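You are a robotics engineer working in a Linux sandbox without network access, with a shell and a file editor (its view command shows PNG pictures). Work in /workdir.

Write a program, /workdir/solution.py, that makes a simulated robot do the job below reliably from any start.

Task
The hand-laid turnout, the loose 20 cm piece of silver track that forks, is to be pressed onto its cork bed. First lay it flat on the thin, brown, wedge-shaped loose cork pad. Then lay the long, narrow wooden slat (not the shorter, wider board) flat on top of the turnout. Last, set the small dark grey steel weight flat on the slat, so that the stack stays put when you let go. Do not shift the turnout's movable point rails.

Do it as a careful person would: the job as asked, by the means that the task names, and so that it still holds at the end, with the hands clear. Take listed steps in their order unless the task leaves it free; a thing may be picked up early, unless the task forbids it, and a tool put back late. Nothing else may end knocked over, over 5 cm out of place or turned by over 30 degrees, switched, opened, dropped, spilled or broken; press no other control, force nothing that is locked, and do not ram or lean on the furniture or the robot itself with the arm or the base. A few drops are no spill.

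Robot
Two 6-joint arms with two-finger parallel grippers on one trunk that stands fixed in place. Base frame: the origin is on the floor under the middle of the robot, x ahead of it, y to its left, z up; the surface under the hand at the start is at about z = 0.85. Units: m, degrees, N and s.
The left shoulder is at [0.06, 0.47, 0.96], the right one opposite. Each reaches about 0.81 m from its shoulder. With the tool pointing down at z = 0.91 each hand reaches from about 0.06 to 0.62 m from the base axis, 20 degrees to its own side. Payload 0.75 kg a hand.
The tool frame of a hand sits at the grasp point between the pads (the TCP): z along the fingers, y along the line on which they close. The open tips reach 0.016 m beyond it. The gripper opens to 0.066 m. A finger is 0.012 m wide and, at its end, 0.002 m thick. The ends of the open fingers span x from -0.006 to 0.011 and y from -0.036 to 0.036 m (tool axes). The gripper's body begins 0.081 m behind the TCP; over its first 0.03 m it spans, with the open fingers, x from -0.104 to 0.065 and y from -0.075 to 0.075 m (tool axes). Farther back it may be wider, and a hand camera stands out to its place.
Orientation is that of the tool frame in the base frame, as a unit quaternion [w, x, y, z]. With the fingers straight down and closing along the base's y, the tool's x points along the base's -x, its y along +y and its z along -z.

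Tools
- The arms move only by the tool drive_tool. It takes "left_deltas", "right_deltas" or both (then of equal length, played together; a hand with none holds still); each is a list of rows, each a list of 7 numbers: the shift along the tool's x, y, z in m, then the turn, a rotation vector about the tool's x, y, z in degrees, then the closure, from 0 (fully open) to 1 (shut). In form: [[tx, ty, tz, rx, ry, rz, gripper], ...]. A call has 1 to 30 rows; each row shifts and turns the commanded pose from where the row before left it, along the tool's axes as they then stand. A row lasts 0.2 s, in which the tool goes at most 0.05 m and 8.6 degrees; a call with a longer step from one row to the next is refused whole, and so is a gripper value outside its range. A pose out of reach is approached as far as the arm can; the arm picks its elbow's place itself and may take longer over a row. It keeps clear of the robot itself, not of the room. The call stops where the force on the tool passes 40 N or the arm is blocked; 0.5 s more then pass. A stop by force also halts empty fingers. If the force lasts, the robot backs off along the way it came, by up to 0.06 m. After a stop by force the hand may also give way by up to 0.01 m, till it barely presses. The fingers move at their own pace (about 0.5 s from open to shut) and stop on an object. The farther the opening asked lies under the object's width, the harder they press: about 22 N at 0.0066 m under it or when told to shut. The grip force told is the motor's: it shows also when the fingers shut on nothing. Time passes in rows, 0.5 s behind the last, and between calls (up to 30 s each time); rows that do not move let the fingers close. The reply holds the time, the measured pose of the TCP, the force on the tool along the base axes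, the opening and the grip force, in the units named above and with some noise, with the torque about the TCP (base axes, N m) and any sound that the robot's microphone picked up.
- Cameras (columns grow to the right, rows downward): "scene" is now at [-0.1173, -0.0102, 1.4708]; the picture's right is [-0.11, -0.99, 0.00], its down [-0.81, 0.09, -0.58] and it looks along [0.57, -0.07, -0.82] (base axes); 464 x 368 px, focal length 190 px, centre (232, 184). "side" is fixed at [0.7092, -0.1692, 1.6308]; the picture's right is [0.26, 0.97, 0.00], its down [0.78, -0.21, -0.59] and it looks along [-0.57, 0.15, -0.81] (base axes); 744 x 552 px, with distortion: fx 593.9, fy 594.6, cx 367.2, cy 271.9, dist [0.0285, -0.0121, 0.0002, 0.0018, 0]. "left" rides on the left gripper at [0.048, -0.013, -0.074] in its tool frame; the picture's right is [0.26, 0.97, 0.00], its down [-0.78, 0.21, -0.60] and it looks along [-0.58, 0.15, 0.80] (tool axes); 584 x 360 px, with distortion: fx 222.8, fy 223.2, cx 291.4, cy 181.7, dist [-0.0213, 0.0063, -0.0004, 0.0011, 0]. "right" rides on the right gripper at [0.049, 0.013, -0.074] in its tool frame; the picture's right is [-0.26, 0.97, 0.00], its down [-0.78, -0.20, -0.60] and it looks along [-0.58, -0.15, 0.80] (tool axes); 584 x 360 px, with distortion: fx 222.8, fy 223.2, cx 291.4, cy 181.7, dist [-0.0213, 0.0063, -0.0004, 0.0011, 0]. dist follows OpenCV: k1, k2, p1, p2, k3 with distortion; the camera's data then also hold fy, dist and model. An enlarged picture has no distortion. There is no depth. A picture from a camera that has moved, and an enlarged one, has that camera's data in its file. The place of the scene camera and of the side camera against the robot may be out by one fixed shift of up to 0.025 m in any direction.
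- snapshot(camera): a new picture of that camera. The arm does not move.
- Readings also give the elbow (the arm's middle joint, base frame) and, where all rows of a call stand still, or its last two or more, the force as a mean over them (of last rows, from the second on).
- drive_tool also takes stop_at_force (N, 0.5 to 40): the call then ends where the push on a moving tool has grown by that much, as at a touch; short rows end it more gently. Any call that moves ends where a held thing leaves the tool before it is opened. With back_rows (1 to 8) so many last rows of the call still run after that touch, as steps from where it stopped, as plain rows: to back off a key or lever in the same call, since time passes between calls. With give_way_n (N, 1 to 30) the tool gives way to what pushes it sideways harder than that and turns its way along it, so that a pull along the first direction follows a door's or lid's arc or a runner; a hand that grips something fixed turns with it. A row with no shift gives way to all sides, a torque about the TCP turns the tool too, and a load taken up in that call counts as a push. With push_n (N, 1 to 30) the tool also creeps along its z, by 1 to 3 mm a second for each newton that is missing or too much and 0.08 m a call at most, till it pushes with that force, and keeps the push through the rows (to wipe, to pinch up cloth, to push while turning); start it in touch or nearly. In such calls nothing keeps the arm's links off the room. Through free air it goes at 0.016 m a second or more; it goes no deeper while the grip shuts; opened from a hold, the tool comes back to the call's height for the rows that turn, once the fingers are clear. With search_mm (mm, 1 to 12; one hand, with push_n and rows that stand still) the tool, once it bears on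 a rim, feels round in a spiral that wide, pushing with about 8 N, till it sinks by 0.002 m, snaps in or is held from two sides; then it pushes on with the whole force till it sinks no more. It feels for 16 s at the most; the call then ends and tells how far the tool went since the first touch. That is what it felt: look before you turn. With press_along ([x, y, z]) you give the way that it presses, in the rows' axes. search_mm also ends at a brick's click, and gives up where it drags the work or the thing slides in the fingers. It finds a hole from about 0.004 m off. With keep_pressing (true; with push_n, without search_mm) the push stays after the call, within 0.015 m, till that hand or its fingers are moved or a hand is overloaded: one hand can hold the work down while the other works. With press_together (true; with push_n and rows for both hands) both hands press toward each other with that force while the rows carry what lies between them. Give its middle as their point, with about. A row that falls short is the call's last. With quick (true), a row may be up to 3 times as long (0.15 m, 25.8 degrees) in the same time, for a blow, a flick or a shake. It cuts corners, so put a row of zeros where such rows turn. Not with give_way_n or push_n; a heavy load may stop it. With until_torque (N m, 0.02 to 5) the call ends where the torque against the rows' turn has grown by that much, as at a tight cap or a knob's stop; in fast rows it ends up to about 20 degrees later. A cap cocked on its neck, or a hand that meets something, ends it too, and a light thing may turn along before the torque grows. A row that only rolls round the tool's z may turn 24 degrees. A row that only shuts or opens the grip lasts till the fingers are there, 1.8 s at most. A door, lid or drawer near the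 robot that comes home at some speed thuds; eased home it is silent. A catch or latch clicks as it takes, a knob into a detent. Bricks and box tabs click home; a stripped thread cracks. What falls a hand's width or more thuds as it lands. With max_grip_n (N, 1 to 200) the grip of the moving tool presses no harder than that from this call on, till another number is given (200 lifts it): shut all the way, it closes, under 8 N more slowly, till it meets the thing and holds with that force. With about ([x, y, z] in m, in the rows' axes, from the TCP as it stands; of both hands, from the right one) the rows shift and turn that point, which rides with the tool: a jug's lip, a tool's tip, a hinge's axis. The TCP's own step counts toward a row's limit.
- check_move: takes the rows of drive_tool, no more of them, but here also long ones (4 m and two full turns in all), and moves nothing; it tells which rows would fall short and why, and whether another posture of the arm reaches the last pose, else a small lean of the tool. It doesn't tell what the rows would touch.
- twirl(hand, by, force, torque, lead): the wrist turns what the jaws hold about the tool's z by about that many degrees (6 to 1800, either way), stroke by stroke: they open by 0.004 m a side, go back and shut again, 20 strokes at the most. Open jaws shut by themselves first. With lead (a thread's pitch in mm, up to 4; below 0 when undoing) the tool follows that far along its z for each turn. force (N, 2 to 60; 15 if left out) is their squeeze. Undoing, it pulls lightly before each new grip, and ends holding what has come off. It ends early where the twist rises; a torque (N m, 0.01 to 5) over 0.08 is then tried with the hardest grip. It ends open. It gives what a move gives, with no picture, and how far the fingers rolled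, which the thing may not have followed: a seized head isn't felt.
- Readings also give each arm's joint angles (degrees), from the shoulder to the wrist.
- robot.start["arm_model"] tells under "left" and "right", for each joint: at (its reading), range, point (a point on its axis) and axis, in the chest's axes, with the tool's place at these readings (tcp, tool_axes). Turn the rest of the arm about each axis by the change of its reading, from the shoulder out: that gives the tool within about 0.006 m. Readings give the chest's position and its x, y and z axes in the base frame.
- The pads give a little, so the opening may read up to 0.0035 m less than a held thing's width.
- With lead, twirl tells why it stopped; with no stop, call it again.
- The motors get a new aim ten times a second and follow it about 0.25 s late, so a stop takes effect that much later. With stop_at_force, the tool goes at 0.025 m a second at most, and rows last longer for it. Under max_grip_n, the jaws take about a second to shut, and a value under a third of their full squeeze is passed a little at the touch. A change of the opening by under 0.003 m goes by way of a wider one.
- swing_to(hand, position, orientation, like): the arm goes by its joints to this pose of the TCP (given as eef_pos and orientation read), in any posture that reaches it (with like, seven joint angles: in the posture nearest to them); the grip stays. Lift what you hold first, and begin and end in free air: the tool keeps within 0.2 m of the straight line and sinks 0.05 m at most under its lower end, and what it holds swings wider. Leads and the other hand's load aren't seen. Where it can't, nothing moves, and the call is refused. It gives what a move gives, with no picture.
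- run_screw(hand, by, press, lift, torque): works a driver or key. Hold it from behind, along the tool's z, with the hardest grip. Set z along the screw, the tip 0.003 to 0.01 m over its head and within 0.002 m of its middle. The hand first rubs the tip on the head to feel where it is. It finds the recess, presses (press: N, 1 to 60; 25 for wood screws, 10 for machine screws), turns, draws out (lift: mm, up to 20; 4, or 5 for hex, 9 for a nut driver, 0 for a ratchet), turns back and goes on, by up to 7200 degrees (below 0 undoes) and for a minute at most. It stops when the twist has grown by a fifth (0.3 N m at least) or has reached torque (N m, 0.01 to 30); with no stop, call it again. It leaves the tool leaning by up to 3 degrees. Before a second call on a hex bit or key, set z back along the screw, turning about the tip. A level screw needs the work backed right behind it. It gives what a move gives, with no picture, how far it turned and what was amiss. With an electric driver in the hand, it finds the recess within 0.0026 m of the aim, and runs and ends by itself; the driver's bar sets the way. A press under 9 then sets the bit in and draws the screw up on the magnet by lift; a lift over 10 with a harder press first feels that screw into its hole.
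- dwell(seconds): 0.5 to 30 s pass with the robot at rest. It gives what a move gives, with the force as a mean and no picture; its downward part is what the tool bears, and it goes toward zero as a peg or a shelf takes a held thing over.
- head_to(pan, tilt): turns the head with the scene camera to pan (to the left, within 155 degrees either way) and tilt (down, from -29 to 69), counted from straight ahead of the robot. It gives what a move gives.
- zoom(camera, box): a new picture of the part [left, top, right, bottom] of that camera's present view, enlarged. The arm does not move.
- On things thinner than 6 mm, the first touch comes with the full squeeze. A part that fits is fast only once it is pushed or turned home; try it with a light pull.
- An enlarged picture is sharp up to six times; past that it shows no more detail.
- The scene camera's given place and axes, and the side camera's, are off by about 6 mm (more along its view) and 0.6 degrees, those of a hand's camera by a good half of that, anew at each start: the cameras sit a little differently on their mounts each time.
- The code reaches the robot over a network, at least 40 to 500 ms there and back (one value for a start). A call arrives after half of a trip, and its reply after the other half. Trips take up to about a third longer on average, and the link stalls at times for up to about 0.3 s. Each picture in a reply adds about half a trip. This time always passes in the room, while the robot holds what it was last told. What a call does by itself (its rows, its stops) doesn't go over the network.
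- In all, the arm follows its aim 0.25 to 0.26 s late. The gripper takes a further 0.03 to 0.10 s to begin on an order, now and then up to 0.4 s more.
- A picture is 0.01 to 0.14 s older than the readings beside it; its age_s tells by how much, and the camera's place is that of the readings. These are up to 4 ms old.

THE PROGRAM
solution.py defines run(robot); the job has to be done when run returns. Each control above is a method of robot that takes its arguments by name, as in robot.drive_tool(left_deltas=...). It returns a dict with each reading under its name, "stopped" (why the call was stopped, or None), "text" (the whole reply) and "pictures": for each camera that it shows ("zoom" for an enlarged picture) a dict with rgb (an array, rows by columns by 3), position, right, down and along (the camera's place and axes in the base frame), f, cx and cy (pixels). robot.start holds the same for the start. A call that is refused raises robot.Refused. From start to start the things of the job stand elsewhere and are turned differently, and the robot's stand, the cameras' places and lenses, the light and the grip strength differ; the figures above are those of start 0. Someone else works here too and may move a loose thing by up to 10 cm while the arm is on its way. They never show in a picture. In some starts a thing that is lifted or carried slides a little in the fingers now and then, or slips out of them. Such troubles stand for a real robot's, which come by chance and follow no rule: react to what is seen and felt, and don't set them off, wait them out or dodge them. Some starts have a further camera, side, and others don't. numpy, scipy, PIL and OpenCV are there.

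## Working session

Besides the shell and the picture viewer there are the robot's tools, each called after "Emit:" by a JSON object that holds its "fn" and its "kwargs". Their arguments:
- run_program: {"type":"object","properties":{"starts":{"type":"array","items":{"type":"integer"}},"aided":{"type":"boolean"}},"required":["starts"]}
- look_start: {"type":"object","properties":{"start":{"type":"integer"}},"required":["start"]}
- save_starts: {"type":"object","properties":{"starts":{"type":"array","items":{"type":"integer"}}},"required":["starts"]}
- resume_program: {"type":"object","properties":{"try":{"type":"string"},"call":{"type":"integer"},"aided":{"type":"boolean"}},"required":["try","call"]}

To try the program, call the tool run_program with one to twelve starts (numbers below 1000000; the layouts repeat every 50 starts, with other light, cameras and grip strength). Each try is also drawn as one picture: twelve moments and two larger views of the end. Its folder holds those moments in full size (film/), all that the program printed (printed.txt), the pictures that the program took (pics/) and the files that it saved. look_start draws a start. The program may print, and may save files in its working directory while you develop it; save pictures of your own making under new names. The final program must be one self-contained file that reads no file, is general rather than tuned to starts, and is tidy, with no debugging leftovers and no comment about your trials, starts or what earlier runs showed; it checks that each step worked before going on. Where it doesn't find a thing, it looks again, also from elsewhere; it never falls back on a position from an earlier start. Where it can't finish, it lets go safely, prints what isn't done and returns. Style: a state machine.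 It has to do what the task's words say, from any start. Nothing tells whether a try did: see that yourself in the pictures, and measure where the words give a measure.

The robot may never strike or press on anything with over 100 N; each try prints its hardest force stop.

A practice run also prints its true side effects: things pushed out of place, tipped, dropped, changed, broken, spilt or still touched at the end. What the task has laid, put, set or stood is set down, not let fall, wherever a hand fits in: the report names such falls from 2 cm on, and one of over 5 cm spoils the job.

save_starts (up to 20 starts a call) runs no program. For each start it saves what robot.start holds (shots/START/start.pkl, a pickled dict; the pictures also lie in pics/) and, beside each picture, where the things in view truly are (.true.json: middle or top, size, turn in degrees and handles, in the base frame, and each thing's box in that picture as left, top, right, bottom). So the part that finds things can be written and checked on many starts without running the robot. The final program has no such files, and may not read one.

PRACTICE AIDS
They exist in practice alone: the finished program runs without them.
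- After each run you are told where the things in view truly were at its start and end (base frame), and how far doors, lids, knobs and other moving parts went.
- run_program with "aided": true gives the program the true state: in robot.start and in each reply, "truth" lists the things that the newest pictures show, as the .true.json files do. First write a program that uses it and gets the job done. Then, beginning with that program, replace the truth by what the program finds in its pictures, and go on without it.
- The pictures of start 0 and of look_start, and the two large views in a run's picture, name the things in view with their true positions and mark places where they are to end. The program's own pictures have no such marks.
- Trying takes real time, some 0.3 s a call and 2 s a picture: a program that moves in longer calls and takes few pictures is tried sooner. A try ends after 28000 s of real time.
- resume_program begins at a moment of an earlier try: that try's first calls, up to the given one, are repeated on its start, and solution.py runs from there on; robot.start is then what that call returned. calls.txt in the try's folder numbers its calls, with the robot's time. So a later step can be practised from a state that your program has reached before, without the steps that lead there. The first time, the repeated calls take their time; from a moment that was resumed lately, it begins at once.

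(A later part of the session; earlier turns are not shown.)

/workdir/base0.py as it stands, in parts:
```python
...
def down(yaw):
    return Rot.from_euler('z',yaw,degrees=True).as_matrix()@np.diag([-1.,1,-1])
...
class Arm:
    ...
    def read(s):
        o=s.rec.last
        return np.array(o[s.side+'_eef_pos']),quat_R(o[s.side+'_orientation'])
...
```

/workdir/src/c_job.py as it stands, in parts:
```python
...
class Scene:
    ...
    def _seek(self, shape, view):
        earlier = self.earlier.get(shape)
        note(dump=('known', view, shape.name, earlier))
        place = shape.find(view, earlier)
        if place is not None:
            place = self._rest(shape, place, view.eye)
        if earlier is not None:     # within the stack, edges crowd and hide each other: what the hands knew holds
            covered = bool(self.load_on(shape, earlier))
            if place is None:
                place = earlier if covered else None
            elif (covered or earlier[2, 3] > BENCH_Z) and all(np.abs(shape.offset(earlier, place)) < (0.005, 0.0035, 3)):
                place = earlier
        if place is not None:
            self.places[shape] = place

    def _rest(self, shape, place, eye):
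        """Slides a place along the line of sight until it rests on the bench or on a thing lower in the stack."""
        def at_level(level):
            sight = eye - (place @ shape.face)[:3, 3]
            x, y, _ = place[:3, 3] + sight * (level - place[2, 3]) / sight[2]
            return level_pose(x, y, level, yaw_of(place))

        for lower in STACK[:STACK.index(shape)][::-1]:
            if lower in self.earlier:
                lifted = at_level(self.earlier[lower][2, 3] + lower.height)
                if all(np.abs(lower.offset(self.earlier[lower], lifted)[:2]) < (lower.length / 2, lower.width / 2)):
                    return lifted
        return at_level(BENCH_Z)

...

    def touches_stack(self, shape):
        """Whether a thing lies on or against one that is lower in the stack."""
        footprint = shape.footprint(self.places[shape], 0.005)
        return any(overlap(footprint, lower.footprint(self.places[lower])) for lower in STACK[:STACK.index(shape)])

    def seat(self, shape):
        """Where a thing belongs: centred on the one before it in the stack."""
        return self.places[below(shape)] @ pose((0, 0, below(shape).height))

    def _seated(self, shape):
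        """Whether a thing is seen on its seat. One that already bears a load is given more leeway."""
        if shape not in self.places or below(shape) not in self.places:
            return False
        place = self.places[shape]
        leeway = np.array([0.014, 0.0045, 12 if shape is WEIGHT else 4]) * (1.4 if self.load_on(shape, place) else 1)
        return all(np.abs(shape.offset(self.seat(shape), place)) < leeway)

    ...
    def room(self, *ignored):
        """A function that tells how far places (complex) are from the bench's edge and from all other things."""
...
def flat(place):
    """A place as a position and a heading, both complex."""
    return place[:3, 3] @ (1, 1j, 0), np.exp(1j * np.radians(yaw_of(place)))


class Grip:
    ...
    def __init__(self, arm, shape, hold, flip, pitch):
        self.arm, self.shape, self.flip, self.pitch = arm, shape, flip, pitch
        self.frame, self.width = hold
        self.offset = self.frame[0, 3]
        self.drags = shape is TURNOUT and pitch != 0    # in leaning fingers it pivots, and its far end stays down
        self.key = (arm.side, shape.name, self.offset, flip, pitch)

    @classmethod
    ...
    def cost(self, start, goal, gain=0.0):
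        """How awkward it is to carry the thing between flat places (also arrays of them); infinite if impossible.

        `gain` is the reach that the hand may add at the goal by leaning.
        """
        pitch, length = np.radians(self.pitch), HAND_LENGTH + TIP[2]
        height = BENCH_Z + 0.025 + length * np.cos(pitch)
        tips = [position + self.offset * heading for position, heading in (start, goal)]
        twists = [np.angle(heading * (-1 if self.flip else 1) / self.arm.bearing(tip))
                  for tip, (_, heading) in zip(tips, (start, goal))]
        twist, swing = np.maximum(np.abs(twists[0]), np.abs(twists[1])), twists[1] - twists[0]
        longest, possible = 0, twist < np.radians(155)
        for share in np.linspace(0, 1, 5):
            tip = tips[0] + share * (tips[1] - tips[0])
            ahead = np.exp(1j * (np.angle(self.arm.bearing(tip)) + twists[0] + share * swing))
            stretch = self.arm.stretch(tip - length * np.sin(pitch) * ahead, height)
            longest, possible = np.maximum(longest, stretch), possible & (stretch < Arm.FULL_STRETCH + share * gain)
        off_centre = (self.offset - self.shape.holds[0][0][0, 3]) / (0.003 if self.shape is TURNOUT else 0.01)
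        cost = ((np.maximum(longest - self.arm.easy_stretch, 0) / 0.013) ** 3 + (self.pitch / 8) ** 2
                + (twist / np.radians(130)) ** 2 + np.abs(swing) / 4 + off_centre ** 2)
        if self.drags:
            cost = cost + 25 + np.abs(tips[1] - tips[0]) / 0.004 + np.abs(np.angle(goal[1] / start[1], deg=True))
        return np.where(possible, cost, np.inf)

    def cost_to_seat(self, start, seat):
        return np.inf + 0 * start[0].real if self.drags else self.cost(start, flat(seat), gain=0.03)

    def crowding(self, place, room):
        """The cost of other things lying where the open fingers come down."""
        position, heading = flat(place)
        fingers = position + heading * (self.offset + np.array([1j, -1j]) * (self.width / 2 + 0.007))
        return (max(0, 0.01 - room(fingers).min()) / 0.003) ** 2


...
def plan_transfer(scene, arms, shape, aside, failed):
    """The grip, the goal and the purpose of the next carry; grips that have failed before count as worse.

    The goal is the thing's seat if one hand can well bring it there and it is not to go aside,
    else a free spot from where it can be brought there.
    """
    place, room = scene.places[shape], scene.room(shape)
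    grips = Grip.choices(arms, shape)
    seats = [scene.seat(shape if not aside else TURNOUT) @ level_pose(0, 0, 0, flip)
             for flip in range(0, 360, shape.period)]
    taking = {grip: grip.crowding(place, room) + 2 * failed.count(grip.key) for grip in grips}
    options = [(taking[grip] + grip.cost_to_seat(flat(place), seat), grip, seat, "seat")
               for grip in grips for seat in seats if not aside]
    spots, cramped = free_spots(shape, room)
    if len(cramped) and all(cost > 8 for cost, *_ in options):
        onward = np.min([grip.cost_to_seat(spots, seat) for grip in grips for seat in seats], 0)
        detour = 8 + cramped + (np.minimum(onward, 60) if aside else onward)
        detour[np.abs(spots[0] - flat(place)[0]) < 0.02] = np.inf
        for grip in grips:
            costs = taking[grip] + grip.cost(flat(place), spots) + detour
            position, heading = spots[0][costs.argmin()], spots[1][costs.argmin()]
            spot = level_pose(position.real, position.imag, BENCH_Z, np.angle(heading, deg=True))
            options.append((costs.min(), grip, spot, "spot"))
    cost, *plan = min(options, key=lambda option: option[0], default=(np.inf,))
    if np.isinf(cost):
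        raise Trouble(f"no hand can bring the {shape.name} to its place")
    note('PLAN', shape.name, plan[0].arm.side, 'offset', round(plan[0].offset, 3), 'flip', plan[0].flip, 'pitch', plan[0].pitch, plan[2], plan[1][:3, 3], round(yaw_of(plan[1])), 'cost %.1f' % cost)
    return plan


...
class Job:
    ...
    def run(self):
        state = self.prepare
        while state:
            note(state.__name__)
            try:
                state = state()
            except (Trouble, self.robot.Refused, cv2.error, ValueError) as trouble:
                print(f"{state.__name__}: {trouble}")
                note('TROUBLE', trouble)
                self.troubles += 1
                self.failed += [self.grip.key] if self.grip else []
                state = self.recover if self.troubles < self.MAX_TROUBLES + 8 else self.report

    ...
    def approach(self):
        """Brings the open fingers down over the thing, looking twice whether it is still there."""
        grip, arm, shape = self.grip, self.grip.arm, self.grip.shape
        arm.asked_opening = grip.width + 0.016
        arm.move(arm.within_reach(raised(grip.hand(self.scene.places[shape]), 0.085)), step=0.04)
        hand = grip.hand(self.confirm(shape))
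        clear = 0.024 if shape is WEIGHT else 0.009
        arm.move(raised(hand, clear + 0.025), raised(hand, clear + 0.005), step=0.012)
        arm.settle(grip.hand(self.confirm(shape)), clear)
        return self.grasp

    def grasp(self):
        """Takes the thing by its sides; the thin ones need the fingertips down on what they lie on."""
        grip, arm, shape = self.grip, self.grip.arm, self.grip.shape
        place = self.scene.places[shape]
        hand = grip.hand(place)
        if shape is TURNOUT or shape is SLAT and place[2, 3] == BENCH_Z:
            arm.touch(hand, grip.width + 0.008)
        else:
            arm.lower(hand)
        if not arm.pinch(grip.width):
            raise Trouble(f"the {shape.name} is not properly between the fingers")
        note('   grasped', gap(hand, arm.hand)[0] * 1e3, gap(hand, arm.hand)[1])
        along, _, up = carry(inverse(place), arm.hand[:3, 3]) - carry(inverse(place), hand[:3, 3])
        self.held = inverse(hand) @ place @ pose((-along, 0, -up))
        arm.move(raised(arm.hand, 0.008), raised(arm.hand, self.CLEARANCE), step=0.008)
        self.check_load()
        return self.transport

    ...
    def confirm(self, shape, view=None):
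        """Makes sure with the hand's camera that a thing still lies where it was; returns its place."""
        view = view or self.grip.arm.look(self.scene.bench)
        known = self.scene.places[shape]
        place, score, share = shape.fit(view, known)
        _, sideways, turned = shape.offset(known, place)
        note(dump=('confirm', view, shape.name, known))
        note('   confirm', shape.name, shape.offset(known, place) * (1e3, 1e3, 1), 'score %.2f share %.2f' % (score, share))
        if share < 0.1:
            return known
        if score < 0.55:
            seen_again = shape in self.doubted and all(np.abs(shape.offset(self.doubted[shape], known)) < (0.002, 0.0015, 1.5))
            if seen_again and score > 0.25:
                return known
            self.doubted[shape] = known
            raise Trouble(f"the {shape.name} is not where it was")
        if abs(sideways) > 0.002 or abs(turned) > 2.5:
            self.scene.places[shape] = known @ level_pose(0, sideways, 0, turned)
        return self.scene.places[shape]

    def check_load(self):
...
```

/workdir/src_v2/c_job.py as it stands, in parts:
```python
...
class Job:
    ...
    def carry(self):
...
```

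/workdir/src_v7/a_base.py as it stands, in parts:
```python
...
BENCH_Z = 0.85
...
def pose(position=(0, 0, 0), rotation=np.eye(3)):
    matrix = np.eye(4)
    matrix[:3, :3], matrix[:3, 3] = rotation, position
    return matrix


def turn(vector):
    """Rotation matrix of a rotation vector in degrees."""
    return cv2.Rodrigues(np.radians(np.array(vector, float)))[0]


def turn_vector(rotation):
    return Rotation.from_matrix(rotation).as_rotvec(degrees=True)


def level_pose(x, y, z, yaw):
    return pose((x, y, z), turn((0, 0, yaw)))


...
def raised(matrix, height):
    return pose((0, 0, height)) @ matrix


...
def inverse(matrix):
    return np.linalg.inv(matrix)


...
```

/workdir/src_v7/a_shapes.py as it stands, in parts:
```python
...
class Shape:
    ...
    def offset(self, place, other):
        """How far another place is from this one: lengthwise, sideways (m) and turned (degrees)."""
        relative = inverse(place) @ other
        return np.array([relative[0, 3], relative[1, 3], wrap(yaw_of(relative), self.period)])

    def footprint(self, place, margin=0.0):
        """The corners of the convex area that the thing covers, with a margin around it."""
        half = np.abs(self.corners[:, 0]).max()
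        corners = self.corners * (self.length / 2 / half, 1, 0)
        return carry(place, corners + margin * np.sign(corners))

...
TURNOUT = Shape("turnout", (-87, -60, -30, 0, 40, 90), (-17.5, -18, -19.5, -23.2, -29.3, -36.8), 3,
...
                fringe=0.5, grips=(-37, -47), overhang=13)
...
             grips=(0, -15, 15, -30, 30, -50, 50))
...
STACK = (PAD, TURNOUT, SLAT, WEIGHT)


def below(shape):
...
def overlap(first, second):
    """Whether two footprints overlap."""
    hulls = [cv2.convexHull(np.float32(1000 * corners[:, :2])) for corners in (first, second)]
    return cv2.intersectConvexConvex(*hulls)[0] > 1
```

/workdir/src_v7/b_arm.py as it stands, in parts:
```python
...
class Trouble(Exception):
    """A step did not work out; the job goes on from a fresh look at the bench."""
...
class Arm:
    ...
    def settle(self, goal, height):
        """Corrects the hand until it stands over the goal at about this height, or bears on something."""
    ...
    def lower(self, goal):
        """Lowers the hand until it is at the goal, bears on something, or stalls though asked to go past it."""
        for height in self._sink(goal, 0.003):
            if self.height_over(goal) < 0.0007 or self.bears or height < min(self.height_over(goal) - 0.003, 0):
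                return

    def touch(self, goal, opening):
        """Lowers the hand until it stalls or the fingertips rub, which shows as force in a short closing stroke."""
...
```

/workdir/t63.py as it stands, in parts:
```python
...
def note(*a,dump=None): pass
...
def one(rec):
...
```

```bash
cd /workdir; cp -r src src_v8; python3 - <<'E'
p='src/a_shapes.py'; s=open(p).read()
def rep(a,b):
    global s
    assert a in s, a
    s=s.replace(a,b)
rep("grips=(-37, -47), overhang=13)","grips=(-37, -47, 20, 42), overhang=13)")
rep('''STACK = (PAD, TURNOUT, SLAT, WEIGHT)
''','''STACK = (PAD, TURNOUT, SLAT, WEIGHT)
POINT_RAILS = [(x, y, 0) for x in (-0.1, 0.005) for y in (-0.012, 0.012)]     # their area, in the turnout's frame
''')
open(p,'w').write(s)

p='src/c_job.py'; s=open(p).read()
rep('''    def touches_stack(self, shape):''','''    def ground(self, shape, area):
        """The level of the highest top in an area, apart from this thing's own."""
        return max([place[2, 3] + other.height for other, place in self.places.items()
                    if other is not shape and overlap(area, other.footprint(place, 0.001))], default=BENCH_Z)

    def touches_stack(self, shape):''')
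rep('''        self.key = (arm.side, shape.name, self.offset, flip, pitch)
''','''        self.tapered = shape is TURNOUT and self.offset > 0     # clear of the point rails, but it may turn a little
        self.keys = [(shape, self.offset), (shape, self.offset, arm, flip, pitch)]
''')
rep('''        off_centre = (self.offset - self.shape.holds[0][0][0, 3]) / (0.003 if self.shape is TURNOUT else 0.01)
''','''        off_centre = (self.offset - self.shape.holds[0][0][0, 3]) / (0.003 if self.shape is TURNOUT else 0.01)
        if self.tapered:
            off_centre = 1.5 + self.offset / 0.04
''')
rep('''        return np.inf + 0 * start[0].real if self.drags else self.cost(start, flat(seat), gain=0.03)

    def crowding(self, place, room):
        """The cost of other things lying where the open fingers come down."""
        position, heading = flat(place)
        fingers = position + heading * (self.offset + np.array([1j, -1j]) * (self.width / 2 + 0.007))
        return (max(0, 0.01 - room(fingers).min()) / 0.003) ** 2
''','''        if self.drags or self.tapered:
            return np.full(np.shape(start[0]), np.inf)
        return self.cost(start, flat(seat), gain=0.03)

    def _lanes(self, scene):
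        """The areas that the closing fingertips sweep, left and right of the thing, and the ground's level in each."""
        lane = np.array([(x, self.width / 2 + y, 0) for x in (-0.005, 0.005) for y in (-0.001, 0.007)])
        lanes = [carry(scene.places[self.shape] @ self.frame, lane * (1, side, 1)) for side in (1, -1)]
        return lanes, [scene.ground(self.shape, lane) for lane in lanes]

    def crowding(self, scene, room):
        """The cost of other things lying where the fingers come down. A raised finger could catch the point rails."""
        lanes, levels = self._lanes(scene)
        rails = carry(scene.places[TURNOUT], POINT_RAILS)
        catches = any(level > BENCH_Z and overlap(lane, rails) for lane, level in zip(lanes, levels))
        space = room(np.mean(lanes, 1) @ (1, 1j, 0)).min()
        return (max(0, 0.012 - space) / 0.0036) ** 2 + (sum(levels) - 2 * BENCH_Z) / 0.0001 + 300 * catches

    def footing(self, scene):
        """The thing's place as the fingers have to meet it.

        A thin thing may lean on what lies beside it: the lower fingertip then goes down to the ground
        and the other one stays just above its own. On the tall weight both stay above the higher one.
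        """
        place, (left, right) = scene.places[self.shape], self._lanes(scene)[1]
        if self.shape is WEIGHT:
            return raised(place, max(0, max(left, right) - 0.002 - place[2, 3]))
        step = left - right + 0.001 * np.sign(round(left - right, 4))
        roll = pose(rotation=turn((np.degrees(np.arctan2(step, self.width + 0.008)), 0, 0)))
        return raised(place, min(left, right) + abs(step) / 2 - place[2, 3]) @ self.frame @ roll @ inverse(self.frame)
''')
rep("taking = {grip: grip.crowding(place, room) + 2 * failed.count(grip.key) for grip in grips}","taking = {grip: grip.crowding(scene, room) + 1.5 * sum(map(failed.count, grip.keys)) for grip in grips}")
rep("self.failed += [self.grip.key] if self.grip else []","self.failed += self.grip.keys if self.grip else []")
rep('''        hand = grip.hand(self.confirm(shape))
''','''        self.confirm(shape)
        hand = grip.hand(grip.footing(self.scene))
''')
rep('''        arm.settle(grip.hand(self.confirm(shape)), clear)
''','''        self.confirm(shape)
        arm.settle(grip.hand(grip.footing(self.scene)), clear)
''')
rep('''        place = self.scene.places[shape]
        hand = grip.hand(place)
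        if shape is TURNOUT or shape is SLAT and place[2, 3] == BENCH_Z:
            arm.touch(hand, grip.width + 0.008)
        else:
            arm.lower(hand)
''','''        place = grip.footing(self.scene)
        hand = grip.hand(place)
        note('   footing', turn_vector((inverse(self.scene.places[shape]) @ place)[:3, :3]), np.array(grip._lanes(self.scene)[1]) * 1e3 - 850)
        if shape is WEIGHT:
            place = self.scene.places[shape]
            arm.lower(hand)
        else:
            arm.touch(hand, grip.width + 0.008)
''')
rep('''"""Makes sure with the hand's camera that a thing still lies where it was; returns its place."""''','''"""Makes sure with the hand's camera that a thing still lies where it was, and corrects a small miss."""''')
rep('''        if share < 0.1:
            return known
        if score < 0.55:
            seen_again = shape in self.doubted and all(np.abs(shape.offset(self.doubted[shape], known)) < (0.002, 0.0015, 1.5))
            if seen_again and score > 0.25:
                return known
            self.doubted[shape] = known
            raise Trouble(f"the {shape.name} is not where it was")
        if abs(sideways) > 0.002 or abs(turned) > 2.5:
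            self.scene.places[shape] = known @ level_pose(0, sideways, 0, turned)
        return self.scene.places[shape]
''','''        if share < 0.1:
            return
        if score < 0.55:
            vouched_for = shape in self.doubted and shape.near(self.doubted[shape], known, (0.002, 0.0015, 1.5))
            if not vouched_for or score < 0.25:
                self.doubted[shape] = known
                raise Trouble(f"the {shape.name} is not where it was")
        elif abs(sideways) > 0.002 or abs(turned) > 2.5:
            self.scene.places[shape] = known @ level_pose(0, sideways, 0, turned)
''')
rep("and all(np.abs(shape.offset(earlier, place)) < (0.005, 0.0035, 3)):","and shape.near(earlier, place, (0.005, 0.0035, 3)):")
rep("if all(np.abs(lower.offset(self.earlier[lower], lifted)[:2]) < (lower.length / 2, lower.width / 2)):","if lower.near(self.earlier[lower], lifted, (lower.length / 2, lower.width / 2, np.inf)):")
rep("return all(np.abs(shape.offset(self.seat(shape), place)) < leeway)","return shape.near(self.seat(shape), place, leeway)")
open(p,'w').write(s)

p='src/a_shapes.py'; s=open(p).read()
rep('''    def footprint(self, place, margin=0.0):''','''    def near(self, place, other, limits):
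        return all(np.abs(self.offset(place, other)) < limits)

    def footprint(self, place, margin=0.0):''')
open(p,'w').write(s)
E
sh build.sh; python3 t63.py src 2>&1 | tail -18
```

```text
('n', 'carries') 4.800
('run', '013_start13') 0.065
('run', '016_start18') 0.054
('run', '016_start29') 0.043
('run', '018_start102') 0.078
('run', '018_start54') 0.058
('run', '018_start56') 0.014
('run', '018_start62') 0.010
('run', '018_start70') 0.025
('slat', 'free') 0.459
('slat', 'over stack') 0.063
('slat', 'over weight') 0.011
('turnout', 'free') 0.218
('turnout', 'over stack') 0.070
('turnout', 'over weight') 0.001
('weight', 'free') 0.377
('weight', 'over stack') 0.051
```

```bash
cd /workdir; ls; wc -l src/*; cat build.sh; cat src/a_base.py src/a_shapes.py
```

```text
__pycache__
base0.py
build.sh
det.pkl
dv.py
jl.pkl
jl.py
kin0.py
known.pkl
lab.py
loads.pkl
maps.pkl
pic.py
pics
rd.py
runs
scenes.pkl
shots
sm.py
solution.py
src
src_v1
src_v2
src_v3
src_v4
src_v5
src_v6
src_v7
src_v8
start0
survey.py
t1.py
t10.py
t11.py
t12.py
t13.py
t14.py
t15.py
t16.py
t17.py
t18.py
t19.py
t2.py
t20.py
t21.py
t22.py
t23.py
t24.py
t25.py
t26.py
t27.py
t28.py
t29.py
t3.py
t30.py
t31.py
t32.py
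t33.py
t34.py
t35.py
t36.py
t37.py
t38.py
t39.py
t4.py
t40.py
t41.py
t42.py
t43.py
t44.py
t45.py
t46.py
t47.py
t48.py
t49.py
t5.py
t50.py
t51.py
t52.py
t53.py
t54.py
t55.py
t56.py
t57.py
t58.py
t59.py
t6.py
t60.py
t61.py
t62.py
t63.py
t64.py
t7.py
t8.py
t9.py
tr.py
v
vis0.py
  318 src/a_base.py
  196 src/a_shapes.py
  312 src/b_arm.py
  533 src/c_job.py
   26 src/dev.py
   41 src/x_collect.py
   33 src/x_drop.py
   39 src/x_grasp.py
   21 src/x_ident.py
   42 src/x_inject.py
   28 src/x_pitch.py
 1589 total
cd /workdir/src; cat a_base.py a_shapes.py b_arm.py c_job.py dev.py > ../solution.py; python3 -m py_compile ../solution.py
import copy

import cv2
import numpy as np
from scipy.optimize import least_squares
from scipy.spatial.transform import Rotation

BENCH_Z = 0.85
TIP = np.array([0.003, 0, 0.0157])     # the middle between the fingertips, from the TCP
HAND_LENGTH = 0.2                      # from the wrist to the TCP
FULL_OPENING = 0.066


# ---------------------------------------------------------------- poses (4 x 4 matrices)

def pose(position=(0, 0, 0), rotation=np.eye(3)):
    matrix = np.eye(4)
    matrix[:3, :3], matrix[:3, 3] = rotation, position
    return matrix


def turn(vector):
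    """Rotation matrix of a rotation vector in degrees."""
    return cv2.Rodrigues(np.radians(np.array(vector, float)))[0]


def turn_vector(rotation):
    return Rotation.from_matrix(rotation).as_rotvec(degrees=True)


def level_pose(x, y, z, yaw):
    return pose((x, y, z), turn((0, 0, yaw)))


def yaw_of(matrix):
    return np.degrees(np.arctan2(matrix[1, 0], matrix[0, 0]))


def wrap(angle, period=360):
    return (angle + period / 2) % period - period / 2


def raised(matrix, height):
    return pose((0, 0, height)) @ matrix


def carry(matrix, points):
    return np.asarray(points, float) @ matrix[:3, :3].T + matrix[:3, 3]


def inverse(matrix):
    return np.linalg.inv(matrix)


def gap(a, b):
    """Shift (m) and turn (degrees) that lead from pose a to pose b."""
    return b[:3, 3] - a[:3, 3], turn_vector(b[:3, :3] @ a[:3, :3].T)


def between(a, b, share):
    shift, spin = gap(a, b)
    return pose(a[:3, 3] + share * shift, turn(share * spin) @ a[:3, :3])


FINGERS_DOWN = pose(rotation=np.diag([-1.0, 1.0, -1.0]))


# ---------------------------------------------------------------- pictures

def blur(image, sigma):
    return cv2.GaussianBlur(image, (0, 0), sigma)


def masked_blur(image, mask, sigma):
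    mask = np.float32(mask if image.ndim == 2 else np.dstack([mask] * 3))
    return blur(image * mask, sigma) / (blur(mask, sigma) + 1e-4)


def disc(radius):
    return cv2.getStructuringElement(cv2.MORPH_ELLIPSE, (2 * radius + 1, 2 * radius + 1))


def shrink(mask, radius):
    return cv2.erode(mask.astype(np.uint8), disc(radius)) > 0


def grow(mask, radius):
    return cv2.dilate(mask.astype(np.uint8), disc(radius)) > 0


LATTICE = np.stack(np.meshgrid(*[np.linspace(-1, 1, 11)] * 3), -1).reshape(-1, 3)


def plane_points(frame, xs, ys):
    """A grid in the xy plane of a frame: rows run along x, columns along y."""
    x, y = np.meshgrid(xs, ys, indexing="ij")
    return carry(frame, np.stack([x, y, np.zeros_like(x)], -1))


class View:
    """A picture, as logarithms of its colours, with the camera that took it."""

    def __init__(self, picture):
        self.log = np.log(np.asarray(picture["rgb"], np.float32) + 4)
        axes = np.array([picture["right"], picture["down"], picture["along"]], float).T
        self.pose = pose(picture["position"], Rotation.from_matrix(axes).as_matrix())
        self.focal = np.array([picture["f"], picture.get("fy", picture["f"])], float)
        self.centre = np.array([picture["cx"], picture["cy"]], float) - 0.5
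        self.distortion = np.array(picture.get("dist", np.zeros(5)), float)
        self.clear = np.ones(self.log.shape[:2], bool)

    @property
    def eye(self):
        return self.pose[:3, 3]

    def project(self, points):
        local = carry(inverse(self.pose), points)
        depth = np.maximum(local[..., 2], 1e-3)
        x, y = local[..., 0] / depth, local[..., 1] / depth
        k1, k2, p1, p2, k3 = self.distortion
        r = np.minimum(x * x + y * y, 4)
        gain = 1 + r * (k1 + r * (k2 + r * k3))
        bent = [x * gain + 2 * p1 * x * y + p2 * (r + 2 * x * x),
                y * gain + 2 * p2 * x * y + p1 * (r + 2 * y * y)]
        return np.stack(bent, -1) * self.focal + self.centre

    def covered_by(self, points):
        """The pixels that a convex body with these corners hides."""
        hull = cv2.convexHull(np.round(self.project(points)).astype(np.int32))
        return cv2.fillConvexPoly(np.zeros(self.clear.shape, np.uint8), hull, 1) > 0

    def without(self, points):
        """The same view with a convex body left out."""
        view = copy.copy(self)
        view.clear = self.clear & ~self.covered_by(points)
        return view

    def hide_fingers(self):
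        """Leaves out the large dark parts that reach in from the picture's lower edge."""
        light = blur(self.log.mean(2), 1)
        dark = grow(shrink(light < np.percentile(light, 90) - 1.05, 3), 3)
        labels = cv2.connectedComponents(dark.astype(np.uint8))[1]
        self.clear = ~grow(dark & np.isin(labels, labels[-1]), 2)

    def fit_fingers(self, opening):
        """Moves a hand's camera, placed in the hand's frame, to where the fingers' outline fits; returns how well."""
        edges = []
        for side in (1, -1):
            flare = 0.083 if side * self.eye[1] > 0 else 0.21
            outline = np.array([[(-1.3 - 30 * flare, 0, -14), (-1.3 - 3 * flare, 0, 13)], [(0.4, 0, 16), (5.6, 0, 16)],
                                [(9.5, 2, 13), (13.3, 8, -4)]])
            edges += list(((outline / 1000 + (0, opening / 2, 0)) * (1, side, 1))[:, ::side])
        rim = np.array([np.linspace(*edge, 7) for edge in edges])
        along = np.diff(self.project(np.array(edges)), axis=1)
        outward = along[..., ::-1] * (1, -1) / np.linalg.norm(along, axis=2, keepdims=True)
        for span, sigma in ((0.011, 3), (0.003, 1.5), (0.0008, 1.2)):
            light = blur(np.exp(self.log).mean(2), sigma)
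            steps = np.stack([cv2.Sobel(light, -1, 1, 0), cv2.Sobel(light, -1, 0, 1)], -1)
            strongest = cv2.dilate(np.linalg.norm(steps, axis=2), disc(int(2 * sigma)))
            steps /= np.hypot(strongest, 3 / sigma * cv2.erode(light, disc(int(3 * sigma))))[..., None]
            pixels = self.project(rim.reshape(-1, 3) - span * LATTICE[:, None]).astype(np.float32)
            found = cv2.remap(steps, pixels, None, cv2.INTER_LINEAR).reshape(-1, *rim.shape[:2], 2)
            support = (found * outward).sum(3).mean((1, 2))
            self.pose = pose(span * LATTICE[support.argmax()]) @ self.pose
        return support.max()

    def sample(self, points, image, mask):
        """The image at a grid of points in space, and which of them lie inside the mask."""
        pixels = self.project(points).astype(np.float32)
        values = cv2.remap(image, pixels, None, cv2.INTER_LINEAR, borderMode=cv2.BORDER_REPLICATE)
        return values, cv2.remap(mask.astype(np.float32), pixels, None, cv2.INTER_LINEAR) > 0.99


def bare_wood(log, valid):
    """Pixels that have the colour of the bench top and lie on no sharp edge."""
    log = blur(log, 0.8)
    light, warmth = log.mean(2), log[..., 0] - log[..., 2]
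    top = np.percentile(light[valid], 85)
    usual = np.median(warmth[valid & (light > top - 0.3)])
    slope = np.hypot(cv2.Sobel(light, -1, 1, 0), cv2.Sobel(light, -1, 0, 1)) / 8
    wood = valid & (light > top - 0.7) & (warmth > usual - 0.22) & (warmth < usual + 0.3)
    return shrink(wood & (slope < 0.05), 2)


def grain(grey, mask, sigma):
    """The wood's fine pattern, freed from lighting and contrast."""
    detail = (masked_blur(grey, mask, sigma) - masked_blur(grey, mask, 3 * sigma)) * mask
    return detail / (np.sqrt(masked_blur(detail * detail, mask, 6 * sigma)) + 0.003)


def pose_jacobian(rays, slope_x, slope_y):
    """How a picture laid onto the bench changes as its camera shifts and turns."""
    shift = np.stack([slope_x, slope_y, -(slope_x * rays[:, 0] + slope_y * rays[:, 1]) / rays[:, 2]], 1)
    return np.hstack([shift, np.cross(rays, shift)])


class BenchMap(View):
    """The scene camera's views joined into one that looks straight down, a pixel to a millimetre.

    The grain of the bench top in it tells where a hand's camera truly is.
    """

    XS = np.arange(0.12, 0.70, 0.001)
    YS = np.arange(-0.50, 0.52, 0.001)

    def __init__(self, views):
        eye = views[0].eye
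        self.points = plane_points(pose((0, 0, BENCH_Z)), self.XS, self.YS)
        total, weights = 0, 0
        for view in views:
            colours, seen = view.sample(self.points, view.log, view.clear)
            weight = cv2.distanceTransform(seen.astype(np.uint8), cv2.DIST_L2, 3) ** 2
            total, weights = total + colours * weight[..., None], weights + weight
        super().__init__({"rgb": np.exp(total / (weights[..., None] + 1e-6)) - 4, "position": eye,
                          "right": (0, 1, 0), "down": (1, 0, 0), "along": (0, 0, -1),
                          "f": 1000 * (eye[2] - BENCH_Z), "cx": 1000 * (eye[1] - self.YS[0]) + 0.5,
                          "cy": 1000 * (eye[0] - self.XS[0]) + 0.5})
        self.clear = weights > 0
        self.wood = bare_wood(self.log, self.clear)
        self.grey = self.log.mean(2)
        self.colour = np.median(self.log[self.wood], 0)
        bright = shrink(blur(self.grey, 1.5) > self.colour.mean() - 0.3, 5)
        _, labels, stats, _ = cv2.connectedComponentsWithStats(bright.astype(np.uint8))
        largest = cv2.findNonZero((labels == 1 + stats[1:, cv2.CC_STAT_AREA].argmax()).astype(np.uint8))
        self.clear &= grow(cv2.fillConvexPoly(np.zeros(labels.shape, np.uint8), cv2.convexHull(largest), 1), 5)
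        self.wood &= self.clear
        self.log = np.log(blur(np.exp(self.log), 0.9))      # evens out the black speckles that sharpening leaves

    def distance_to(self, mask):
        """A function that tells how far places (complex) are from the marked part of the map."""
        distance = cv2.distanceTransform((~mask).astype(np.uint8), cv2.DIST_L2, 3) / 1000

        def look_up(places):
            rows = np.clip((1000 * (places.real - self.XS[0])).astype(int), 0, len(self.XS) - 1)
            columns = np.clip((1000 * (places.imag - self.YS[0])).astype(int), 0, len(self.YS) - 1)
            return distance[rows, columns]
        return look_up

    def _window(self, view, cell):
        """Points, grey values and wood mask of the map under a camera, in cells of `cell` mm."""
        height = view.eye[2] - BENCH_Z
        middle = view.eye - 0.6 * height * view.pose[:3, 2] / view.pose[2, 2]
        reach = min(0.3, 1.7 * height)
        spans = []
        for axis, centre in zip((self.XS, self.YS), middle):
            first, last = np.searchsorted(axis, (centre - reach, centre + reach))
            spans.append(slice(first, last - (last - first) % cell))
        parts = [layer[tuple(spans)].astype(np.float32) for layer in (self.points, self.grey, self.wood)]
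        points, grey, wood = [cv2.resize(part, None, fx=1 / cell, fy=1 / cell, interpolation=cv2.INTER_AREA)
                              for part in parts]
        return points, grey, wood > 0.99

    @staticmethod
    def _lay(view, grey, wood, points):
        """A hand's picture laid onto the bench, without the parts that are too far off to be sharp."""
        values, valid = view.sample(points, grey, wood)
        rays = points - view.eye
        footprint = np.linalg.norm(rays, axis=2) * (rays @ view.pose[:3, 2]) / -rays[..., 2] / view.focal[0]
        return values, valid & (footprint < 0.004)

    def _search(self, view, grey, wood):
        """Moves the view to where its grain fits best, within 6 cm and 6 degrees."""
        cell, margin = 3, 20
        points, map_grey, map_wood = self._window(view, cell)
        pattern = np.pad(grain(map_grey, map_wood, 1.5), margin)
        start, best = view.pose, (-1, view.pose)
        for yaw in (-6, -3, 0, 3, 6):
            view.pose = pose(start[:3, 3], turn((0, 0, yaw)) @ start[:3, :3])
            values, valid = self._lay(view, blur(grey, 1), wood, points)
            patch = grain(values, valid, 1.5)
            energy = cv2.matchTemplate(pattern ** 2, valid.astype(np.float32), cv2.TM_CCORR)
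            score = cv2.matchTemplate(pattern, patch, cv2.TM_CCORR) / np.sqrt((energy + 10) * ((patch ** 2).sum() + 10))
            row, column = np.unravel_index(score.argmax(), score.shape)
            if score.max() > best[0]:
                best = score.max(), pose(np.array([row - margin, column - margin, 0]) * cell / 1000) @ view.pose
        view.pose = best[1]

    def register(self, view, search=False):
        """Corrects the view's pose by the grain.

        Returns the normal equations of the last step, or None if the grain does not match. Their
        unknowns are the camera's shift and turn and the tilt of the camera that made the map.
        """
        grey, wood = view.log.mean(2), bare_wood(view.log, view.clear)
        if search:
            self._search(view, grey, wood)
        for cell, sigma in ((3, 1.3), (2, 1.0), (1, 1.1)):
            points, map_grey, map_wood = self._window(view, cell)
            smooth = blur(grey, max(0.3, 0.27e-3 * cell * view.focal[0] / (view.eye[2] - BENCH_Z)))
            for _ in range(8):
                values, valid = self._lay(view, smooth, wood, points)
                valid &= map_wood
                used = shrink(valid, 1)
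                if used.sum() * cell ** 2 < 2000:
                    return None
                seen, known = grain(values, valid, sigma), grain(map_grey, valid, sigma)
                slopes = [cv2.Sobel(seen + known, -1, dx, 1 - dx)[used] / (0.016 * cell) for dx in (0, 1)]
                jacobian = np.hstack([pose_jacobian(points[used] - view.eye, *slopes),
                                      -pose_jacobian(points[used] - self.eye, *slopes)[:, 3:5]])
                weighted = jacobian / (0.1 + masked_blur((seen - known) ** 2, valid, 4)[used, None])
                matrix, vector = weighted.T @ jacobian, weighted.T @ (seen - known)[used]
                step = 1.5 * np.linalg.solve(matrix[:6, :6], vector[:6])
                if np.abs(step[:3]).max() > 0.25 * (view.eye[2] - BENCH_Z):
                    return None
                view.pose = pose(view.eye + step[:3], turn(np.degrees(step[3:])) @ view.pose[:3, :3])
                if np.abs(step[:3]).max() < 5e-5 * cell and np.abs(step[3:]).max() < 3e-4 * cell:
                    break
        return (matrix, vector) if np.corrcoef(seen[used], known[used])[0, 1] > 0.45 else None


def camera_tilt(equations):
    """The turn of the map's camera that makes the map agree best with several registered views."""
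    matrix, vector = np.eye(2) / np.radians(0.2) ** 2, np.zeros(2)
    for full, right in equations:
        coupling = full[6:, :6] @ np.linalg.inv(full[:6, :6])
        matrix += full[6:, 6:] - coupling @ full[:6, 6:]
        vector += right[6:] - coupling @ right[:6]
    return np.append(np.degrees(np.linalg.solve(matrix, vector)), 0)


# ---------------------------------------------------------------- the things of the job

# From the logarithms of red, green and blue to lightness (which counts little), yellowness and redness.
HUES = np.float32([[1 / 12, 0.5, 0.7], [1 / 12, 0.5, -0.7], [1 / 12, -1, 0]])


class Shape:
    """A flat thing with one straight side, given by its widths (to the left) at stations along it, in mm.

    Its frame lies in the middle of its underside, with x toward the wider end. Its tint is its
    colour against the bench top's, in HUES; its mix of the HUES is higher on it than around it.
    """

    def __init__(self, name, stations, widths, height, tint, tolerance, mix=None, rim_height=None,
                 fringe=0, grips=(0,), overhang=0):
        def midway(station, half):
            """The frame midway between the sides over a stretch of them, and the width there."""
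            near, middle, far = np.interp((station - half, station, station + half), stations, widths)
            return level_pose(station / 1000, middle / 2000, 0, np.degrees((far - near) / 4 / half)), abs(middle) / 1000

        self.name, self.height, self.face = name, height / 1000, pose((0, 0, (rim_height or height) / 1000))
        self.tint, self.tolerance, self.mix = np.array(tint), tolerance, mix
        self.length = (stations[-1] - stations[0] + 2 * overhang) / 1000
        self.period = 180 if widths[0] == widths[-1] else 360
        frame, self.width = midway(0, stations[-1])
        self.holds = [(inverse(frame) @ hold, width) for hold, width in (midway(station, 5) for station in grips)]
        corners = [(stations[0], 0, 0), (stations[-1], 0, 0)] + [(x, y, 0) for x, y in zip(stations, widths)][::-1]
        self.corners = carry(inverse(frame), np.array(corners) / 1000)
        rim, normals = [], []
        outline = self.corners @ (1, 1j, 0)
        for first, side in zip(outline, np.roll(outline, -1) - outline):
            count = int(abs(side) / (0.003 if abs(side.real) > abs(side.imag) else 0.002))
            rim += [first + side * (k + 1) / (count + 1) for k in range(count)]
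            normals += [-1j * side / abs(side) * np.sign(widths[0])] * count
        self.normals = np.array(normals)
        self.rim = np.array(rim) - 1j * self.normals.imag * fringe / 1000

    def _shade(self, view, colours, seen, xs, ys):
        """A value that is higher on the thing than around it: its mix, or else the likeness to its colour."""
        if self.mix:
            return colours @ np.float32(self.mix)
        if isinstance(view, BenchMap):
            own = view.colour @ HUES + self.tint
        else:               # a hand casts shadows, so the colour along the thing's middle line stands in
            core = seen & (np.abs(xs) < 0.42 * self.length)[:, None] & (np.abs(ys) < 0.27 * self.width)
            near = np.exp(-np.abs(xs[:, None] - xs) / 0.004)
            own = (near @ (colours * core[..., None]).sum(1) / (near @ core.sum(1) + 1e-30)[:, None])[:, None]
        return np.float32(0.5 / (1 + np.square((masked_blur(colours, seen, 1) - own) / 0.075).sum(2)))

    def _edges(self, view, frame, xs, ys, sigma):
        """Which way the shade falls off in a plane, as arrows of length 0 to 1, and where that is seen."""
        cell = xs[1] - xs[0]
        pixels = cell * view.focal[0] / np.linalg.norm(view.eye - frame[:3, 3])
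        colours, seen = view.sample(plane_points(frame, xs, ys), blur(view.log @ HUES, max(0.3, 0.4 * pixels)),
                                    view.clear)
        shade = masked_blur(self._shade(view, colours, seen, xs, ys), seen, sigma / cell)
        if self.mix:        # wipes out thin lines, such as a neighbour's shaded side
            shade = cv2.morphologyEx(shade, cv2.MORPH_OPEN, disc(int(0.003 / cell)))
        steps = np.stack([cv2.Sobel(shade, -1, 0, 1), cv2.Sobel(shade, -1, 1, 0)], -1) * -0.31 * sigma / cell
        seen = shrink(seen, int(sigma / cell) + 1)
        steps *= seen[..., None]
        strongest = cv2.dilate(np.linalg.norm(steps, axis=2), disc(int(1.5 * sigma / cell)))
        return np.float32(np.dstack([steps / np.hypot(strongest, 0.07)[..., None], seen]))

    def _matcher(self, view, place, margin):
        """A function that tells how well rims (complex, in the face's plane) show, and how much of each is in view."""
        cell = 0.0005
        xs, ys = [np.arange(-half, half, cell) for half in np.abs(self.corners).max(0)[:2] + margin]
        field = self._edges(view, place @ self.face, xs, ys, 0.0012)

        def match(rims, normals):
            spots = (rims - xs[0] - 1j * ys[0]) / cell
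            found = cv2.remap(field, np.float32(spots.imag), np.float32(spots.real), cv2.INTER_LINEAR)
            return ((found[..., 0] + 1j * found[..., 1]) * np.conj(normals)).real.mean(1), found[..., 2].mean(1)
        return match

    def fit(self, view, place, reach=0.006, scale=1):
        """The best place near the given one, how well the rim shows there, and how much of it is in view."""
        match = self._matcher(view, place, 2 * reach + 0.008)
        steps, best = LATTICE * (1, 1, 2 / self.length), np.zeros(3)
        for span in (reach, reach / 4, reach / 16):
            tries = best + span * steps
            spin = np.exp(1j * tries[:, 2:])
            support, share = match(scale * self.rim * spin + tries[:, :1] + 1j * tries[:, 1:2], self.normals * spin)
            index = (support - 0.01 * np.square(tries * (1, 1, self.length / 2) / reach).sum(1)).argmax()
            best = tries[index]
        found = place @ level_pose(*best[:2], 0, np.degrees(best[2]))
        return found, support[index] / max(share[index], 0.1), share[index]

    def fit_in_fingers(self, view, place):
        """The place of a bevelled, dark thing that may have slid along and down between the fingers."""
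        view = copy.copy(view)
        view.clear = np.ones_like(view.clear)
        eye = carry(inverse(place @ self.face), view.eye)
        foot = eye @ (1, 1j, 0)
        along, down = np.mgrid[-0.018:0.018:0.0005, -0.003:0.017:0.00025].reshape(2, -1, 1)
        rims = foot + (0.97 * self.rim + along - foot) * eye[2] / (eye[2] + down)
        support, _ = self._matcher(view, place, 0.025)(rims, self.normals)
        best = support.argmax()
        note('   in fingers %.1f %.1f %.2f' % (1e3 * along[best, 0], 1e3 * down[best, 0], support[best]))
        return place @ pose((along[best, 0], 0, -down[best, 0])) if support[best] > 0.55 else place

    def _candidates(self, bench, count=4):
        """The likeliest places on the bench, whichever way the thing is turned."""
        cell = 0.0025
        xs, ys = np.arange(0.14, 0.68, cell), np.arange(-0.46, 0.48, cell)
        margin = int(self.length / 2 / cell) + 4
        field = self._edges(bench, raised(self.face, BENCH_Z), xs, ys, cell)
        along, across = np.pad(field[..., 0], margin), np.pad(field[..., 1], margin)
        best, yaws = np.zeros((2, len(xs), len(ys)), np.float32)
        for yaw in np.arange(0, self.period, 0.7 / self.length):
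            spin, score = np.exp(1j * np.radians(yaw)), np.zeros_like(best)
            for point, normal in zip(self.rim[::2] * spin / cell, self.normals[::2] * spin):
                row, column = round(point.real) + margin, round(point.imag) + margin
                window = np.s_[row:row + len(xs), column:column + len(ys)]
                score += cv2.addWeighted(along[window], normal.real, across[window], normal.imag, 0)
            yaws[score > best], best = yaw, np.maximum(best, score)
        places = []
        for _ in range(count):
            row, column = np.unravel_index(best.argmax(), best.shape)
            places += [level_pose(xs[row], ys[column], BENCH_Z, yaws[row, column] + flip)
                       for flip in range(0, self.period, 180)]
            cv2.circle(best, (int(column), int(row)), int(0.03 / cell), 0, -1)
        return places

    def _off_colour(self, bench, place):
        """How far the colour within the rim is from the thing's own."""
        inside = np.outer((0.2, 0.5, 0.8), self.rim)
        points = carry(place @ self.face, np.stack([inside.real, inside.imag, 0 * inside.real], -1))
        colours, seen = bench.sample(points, blur(bench.log, 1), bench.clear)
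        if seen.sum() < 10:
            return 0
        return np.linalg.norm((np.median(colours[seen], 0) - bench.colour) @ HUES - self.tint)

    def find(self, bench, expected=None):
        """The best place on a map that has the thing's outline and colour, or None.

        Where the thing is expected, less of its outline has to be in view.
        """
        best, top = None, 0.66
        for guess in ([] if expected is None else [expected]) + self._candidates(bench):
            place, score, share = self.fit(bench, guess)
            score -= 0.15 * (1 - share)
            in_view = share > (0.2 if guess is expected else 0.55)
            if score > top and in_view and self._off_colour(bench, place) < self.tolerance:
                best, top = place, score
        note('   find', self.name, None if best is None else (best[:3, 3] * 1e3, round(yaw_of(best), 1)), '%.2f' % top)
        return best

    def apparent_size(self, bench):
        """How large the thing looks on a map, against its true size; None if it is not found."""
        place = self.find(bench)
        if place is not None:
            return max(np.arange(0.94, 1.062, 0.0025), key=lambda scale: self.fit(bench, place, 0.004, scale)[1])

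    def offset(self, place, other):
        """How far another place is from this one: lengthwise, sideways (m) and turned (degrees)."""
        relative = inverse(place) @ other
        return np.array([relative[0, 3], relative[1, 3], wrap(yaw_of(relative), self.period)])

    def near(self, place, other, limits):
        return all(np.abs(self.offset(place, other)) < limits)

    def footprint(self, place, margin=0.0):
        """The corners of the convex area that the thing covers, with a margin around it."""
        half = np.abs(self.corners[:, 0]).max()
        corners = self.corners * (self.length / 2 / half, 1, 0)
        return carry(place, corners + margin * np.sign(corners))

    def body(self, place, margin):
        footprint = self.footprint(place, margin)
        return np.vstack([footprint, footprint + place[:3, 2] * self.height])


PAD = Shape("cork pad", (-59.5, 59.5), (27.5, 43.5), 3, tint=(-0.089, 0.124, 0.033), tolerance=0.045)
TURNOUT = Shape("turnout", (-87, -60, -30, 0, 40, 90), (-17.5, -18, -19.5, -23.2, -29.3, -36.8), 3,
                tint=(-0.125, -0.16, -0.028), tolerance=0.13, mix=(-1.8, -0.85, 0), rim_height=1.8,
                fringe=0.5, grips=(-37, -47, 20, 42), overhang=13)
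SLAT = Shape("slat", (-84, 84), (32, 32), 4, tint=(-0.038, 0.088, 0), tolerance=0.035,
             grips=(0, -15, 15, -30, 30, -50, 50))
WEIGHT = Shape("weight", (-25, 25), (25, 25), 20, tint=(-0.075, -0.37, -0.078), tolerance=0.1, mix=(0, -1, 0))
STACK = (PAD, TURNOUT, SLAT, WEIGHT)
POINT_RAILS = [(x, y, 0) for x in (-0.1, 0.005) for y in (-0.012, 0.012)]     # their area, in the turnout's frame


def below(shape):
    """The thing that this one is to lie on."""
    return STACK[STACK.index(shape) - 1]


def overlap(first, second):
    """Whether two footprints overlap."""
    hulls = [cv2.convexHull(np.float32(1000 * corners[:, :2])) for corners in (first, second)]
    return cv2.intersectConvexConvex(*hulls)[0] > 1
```

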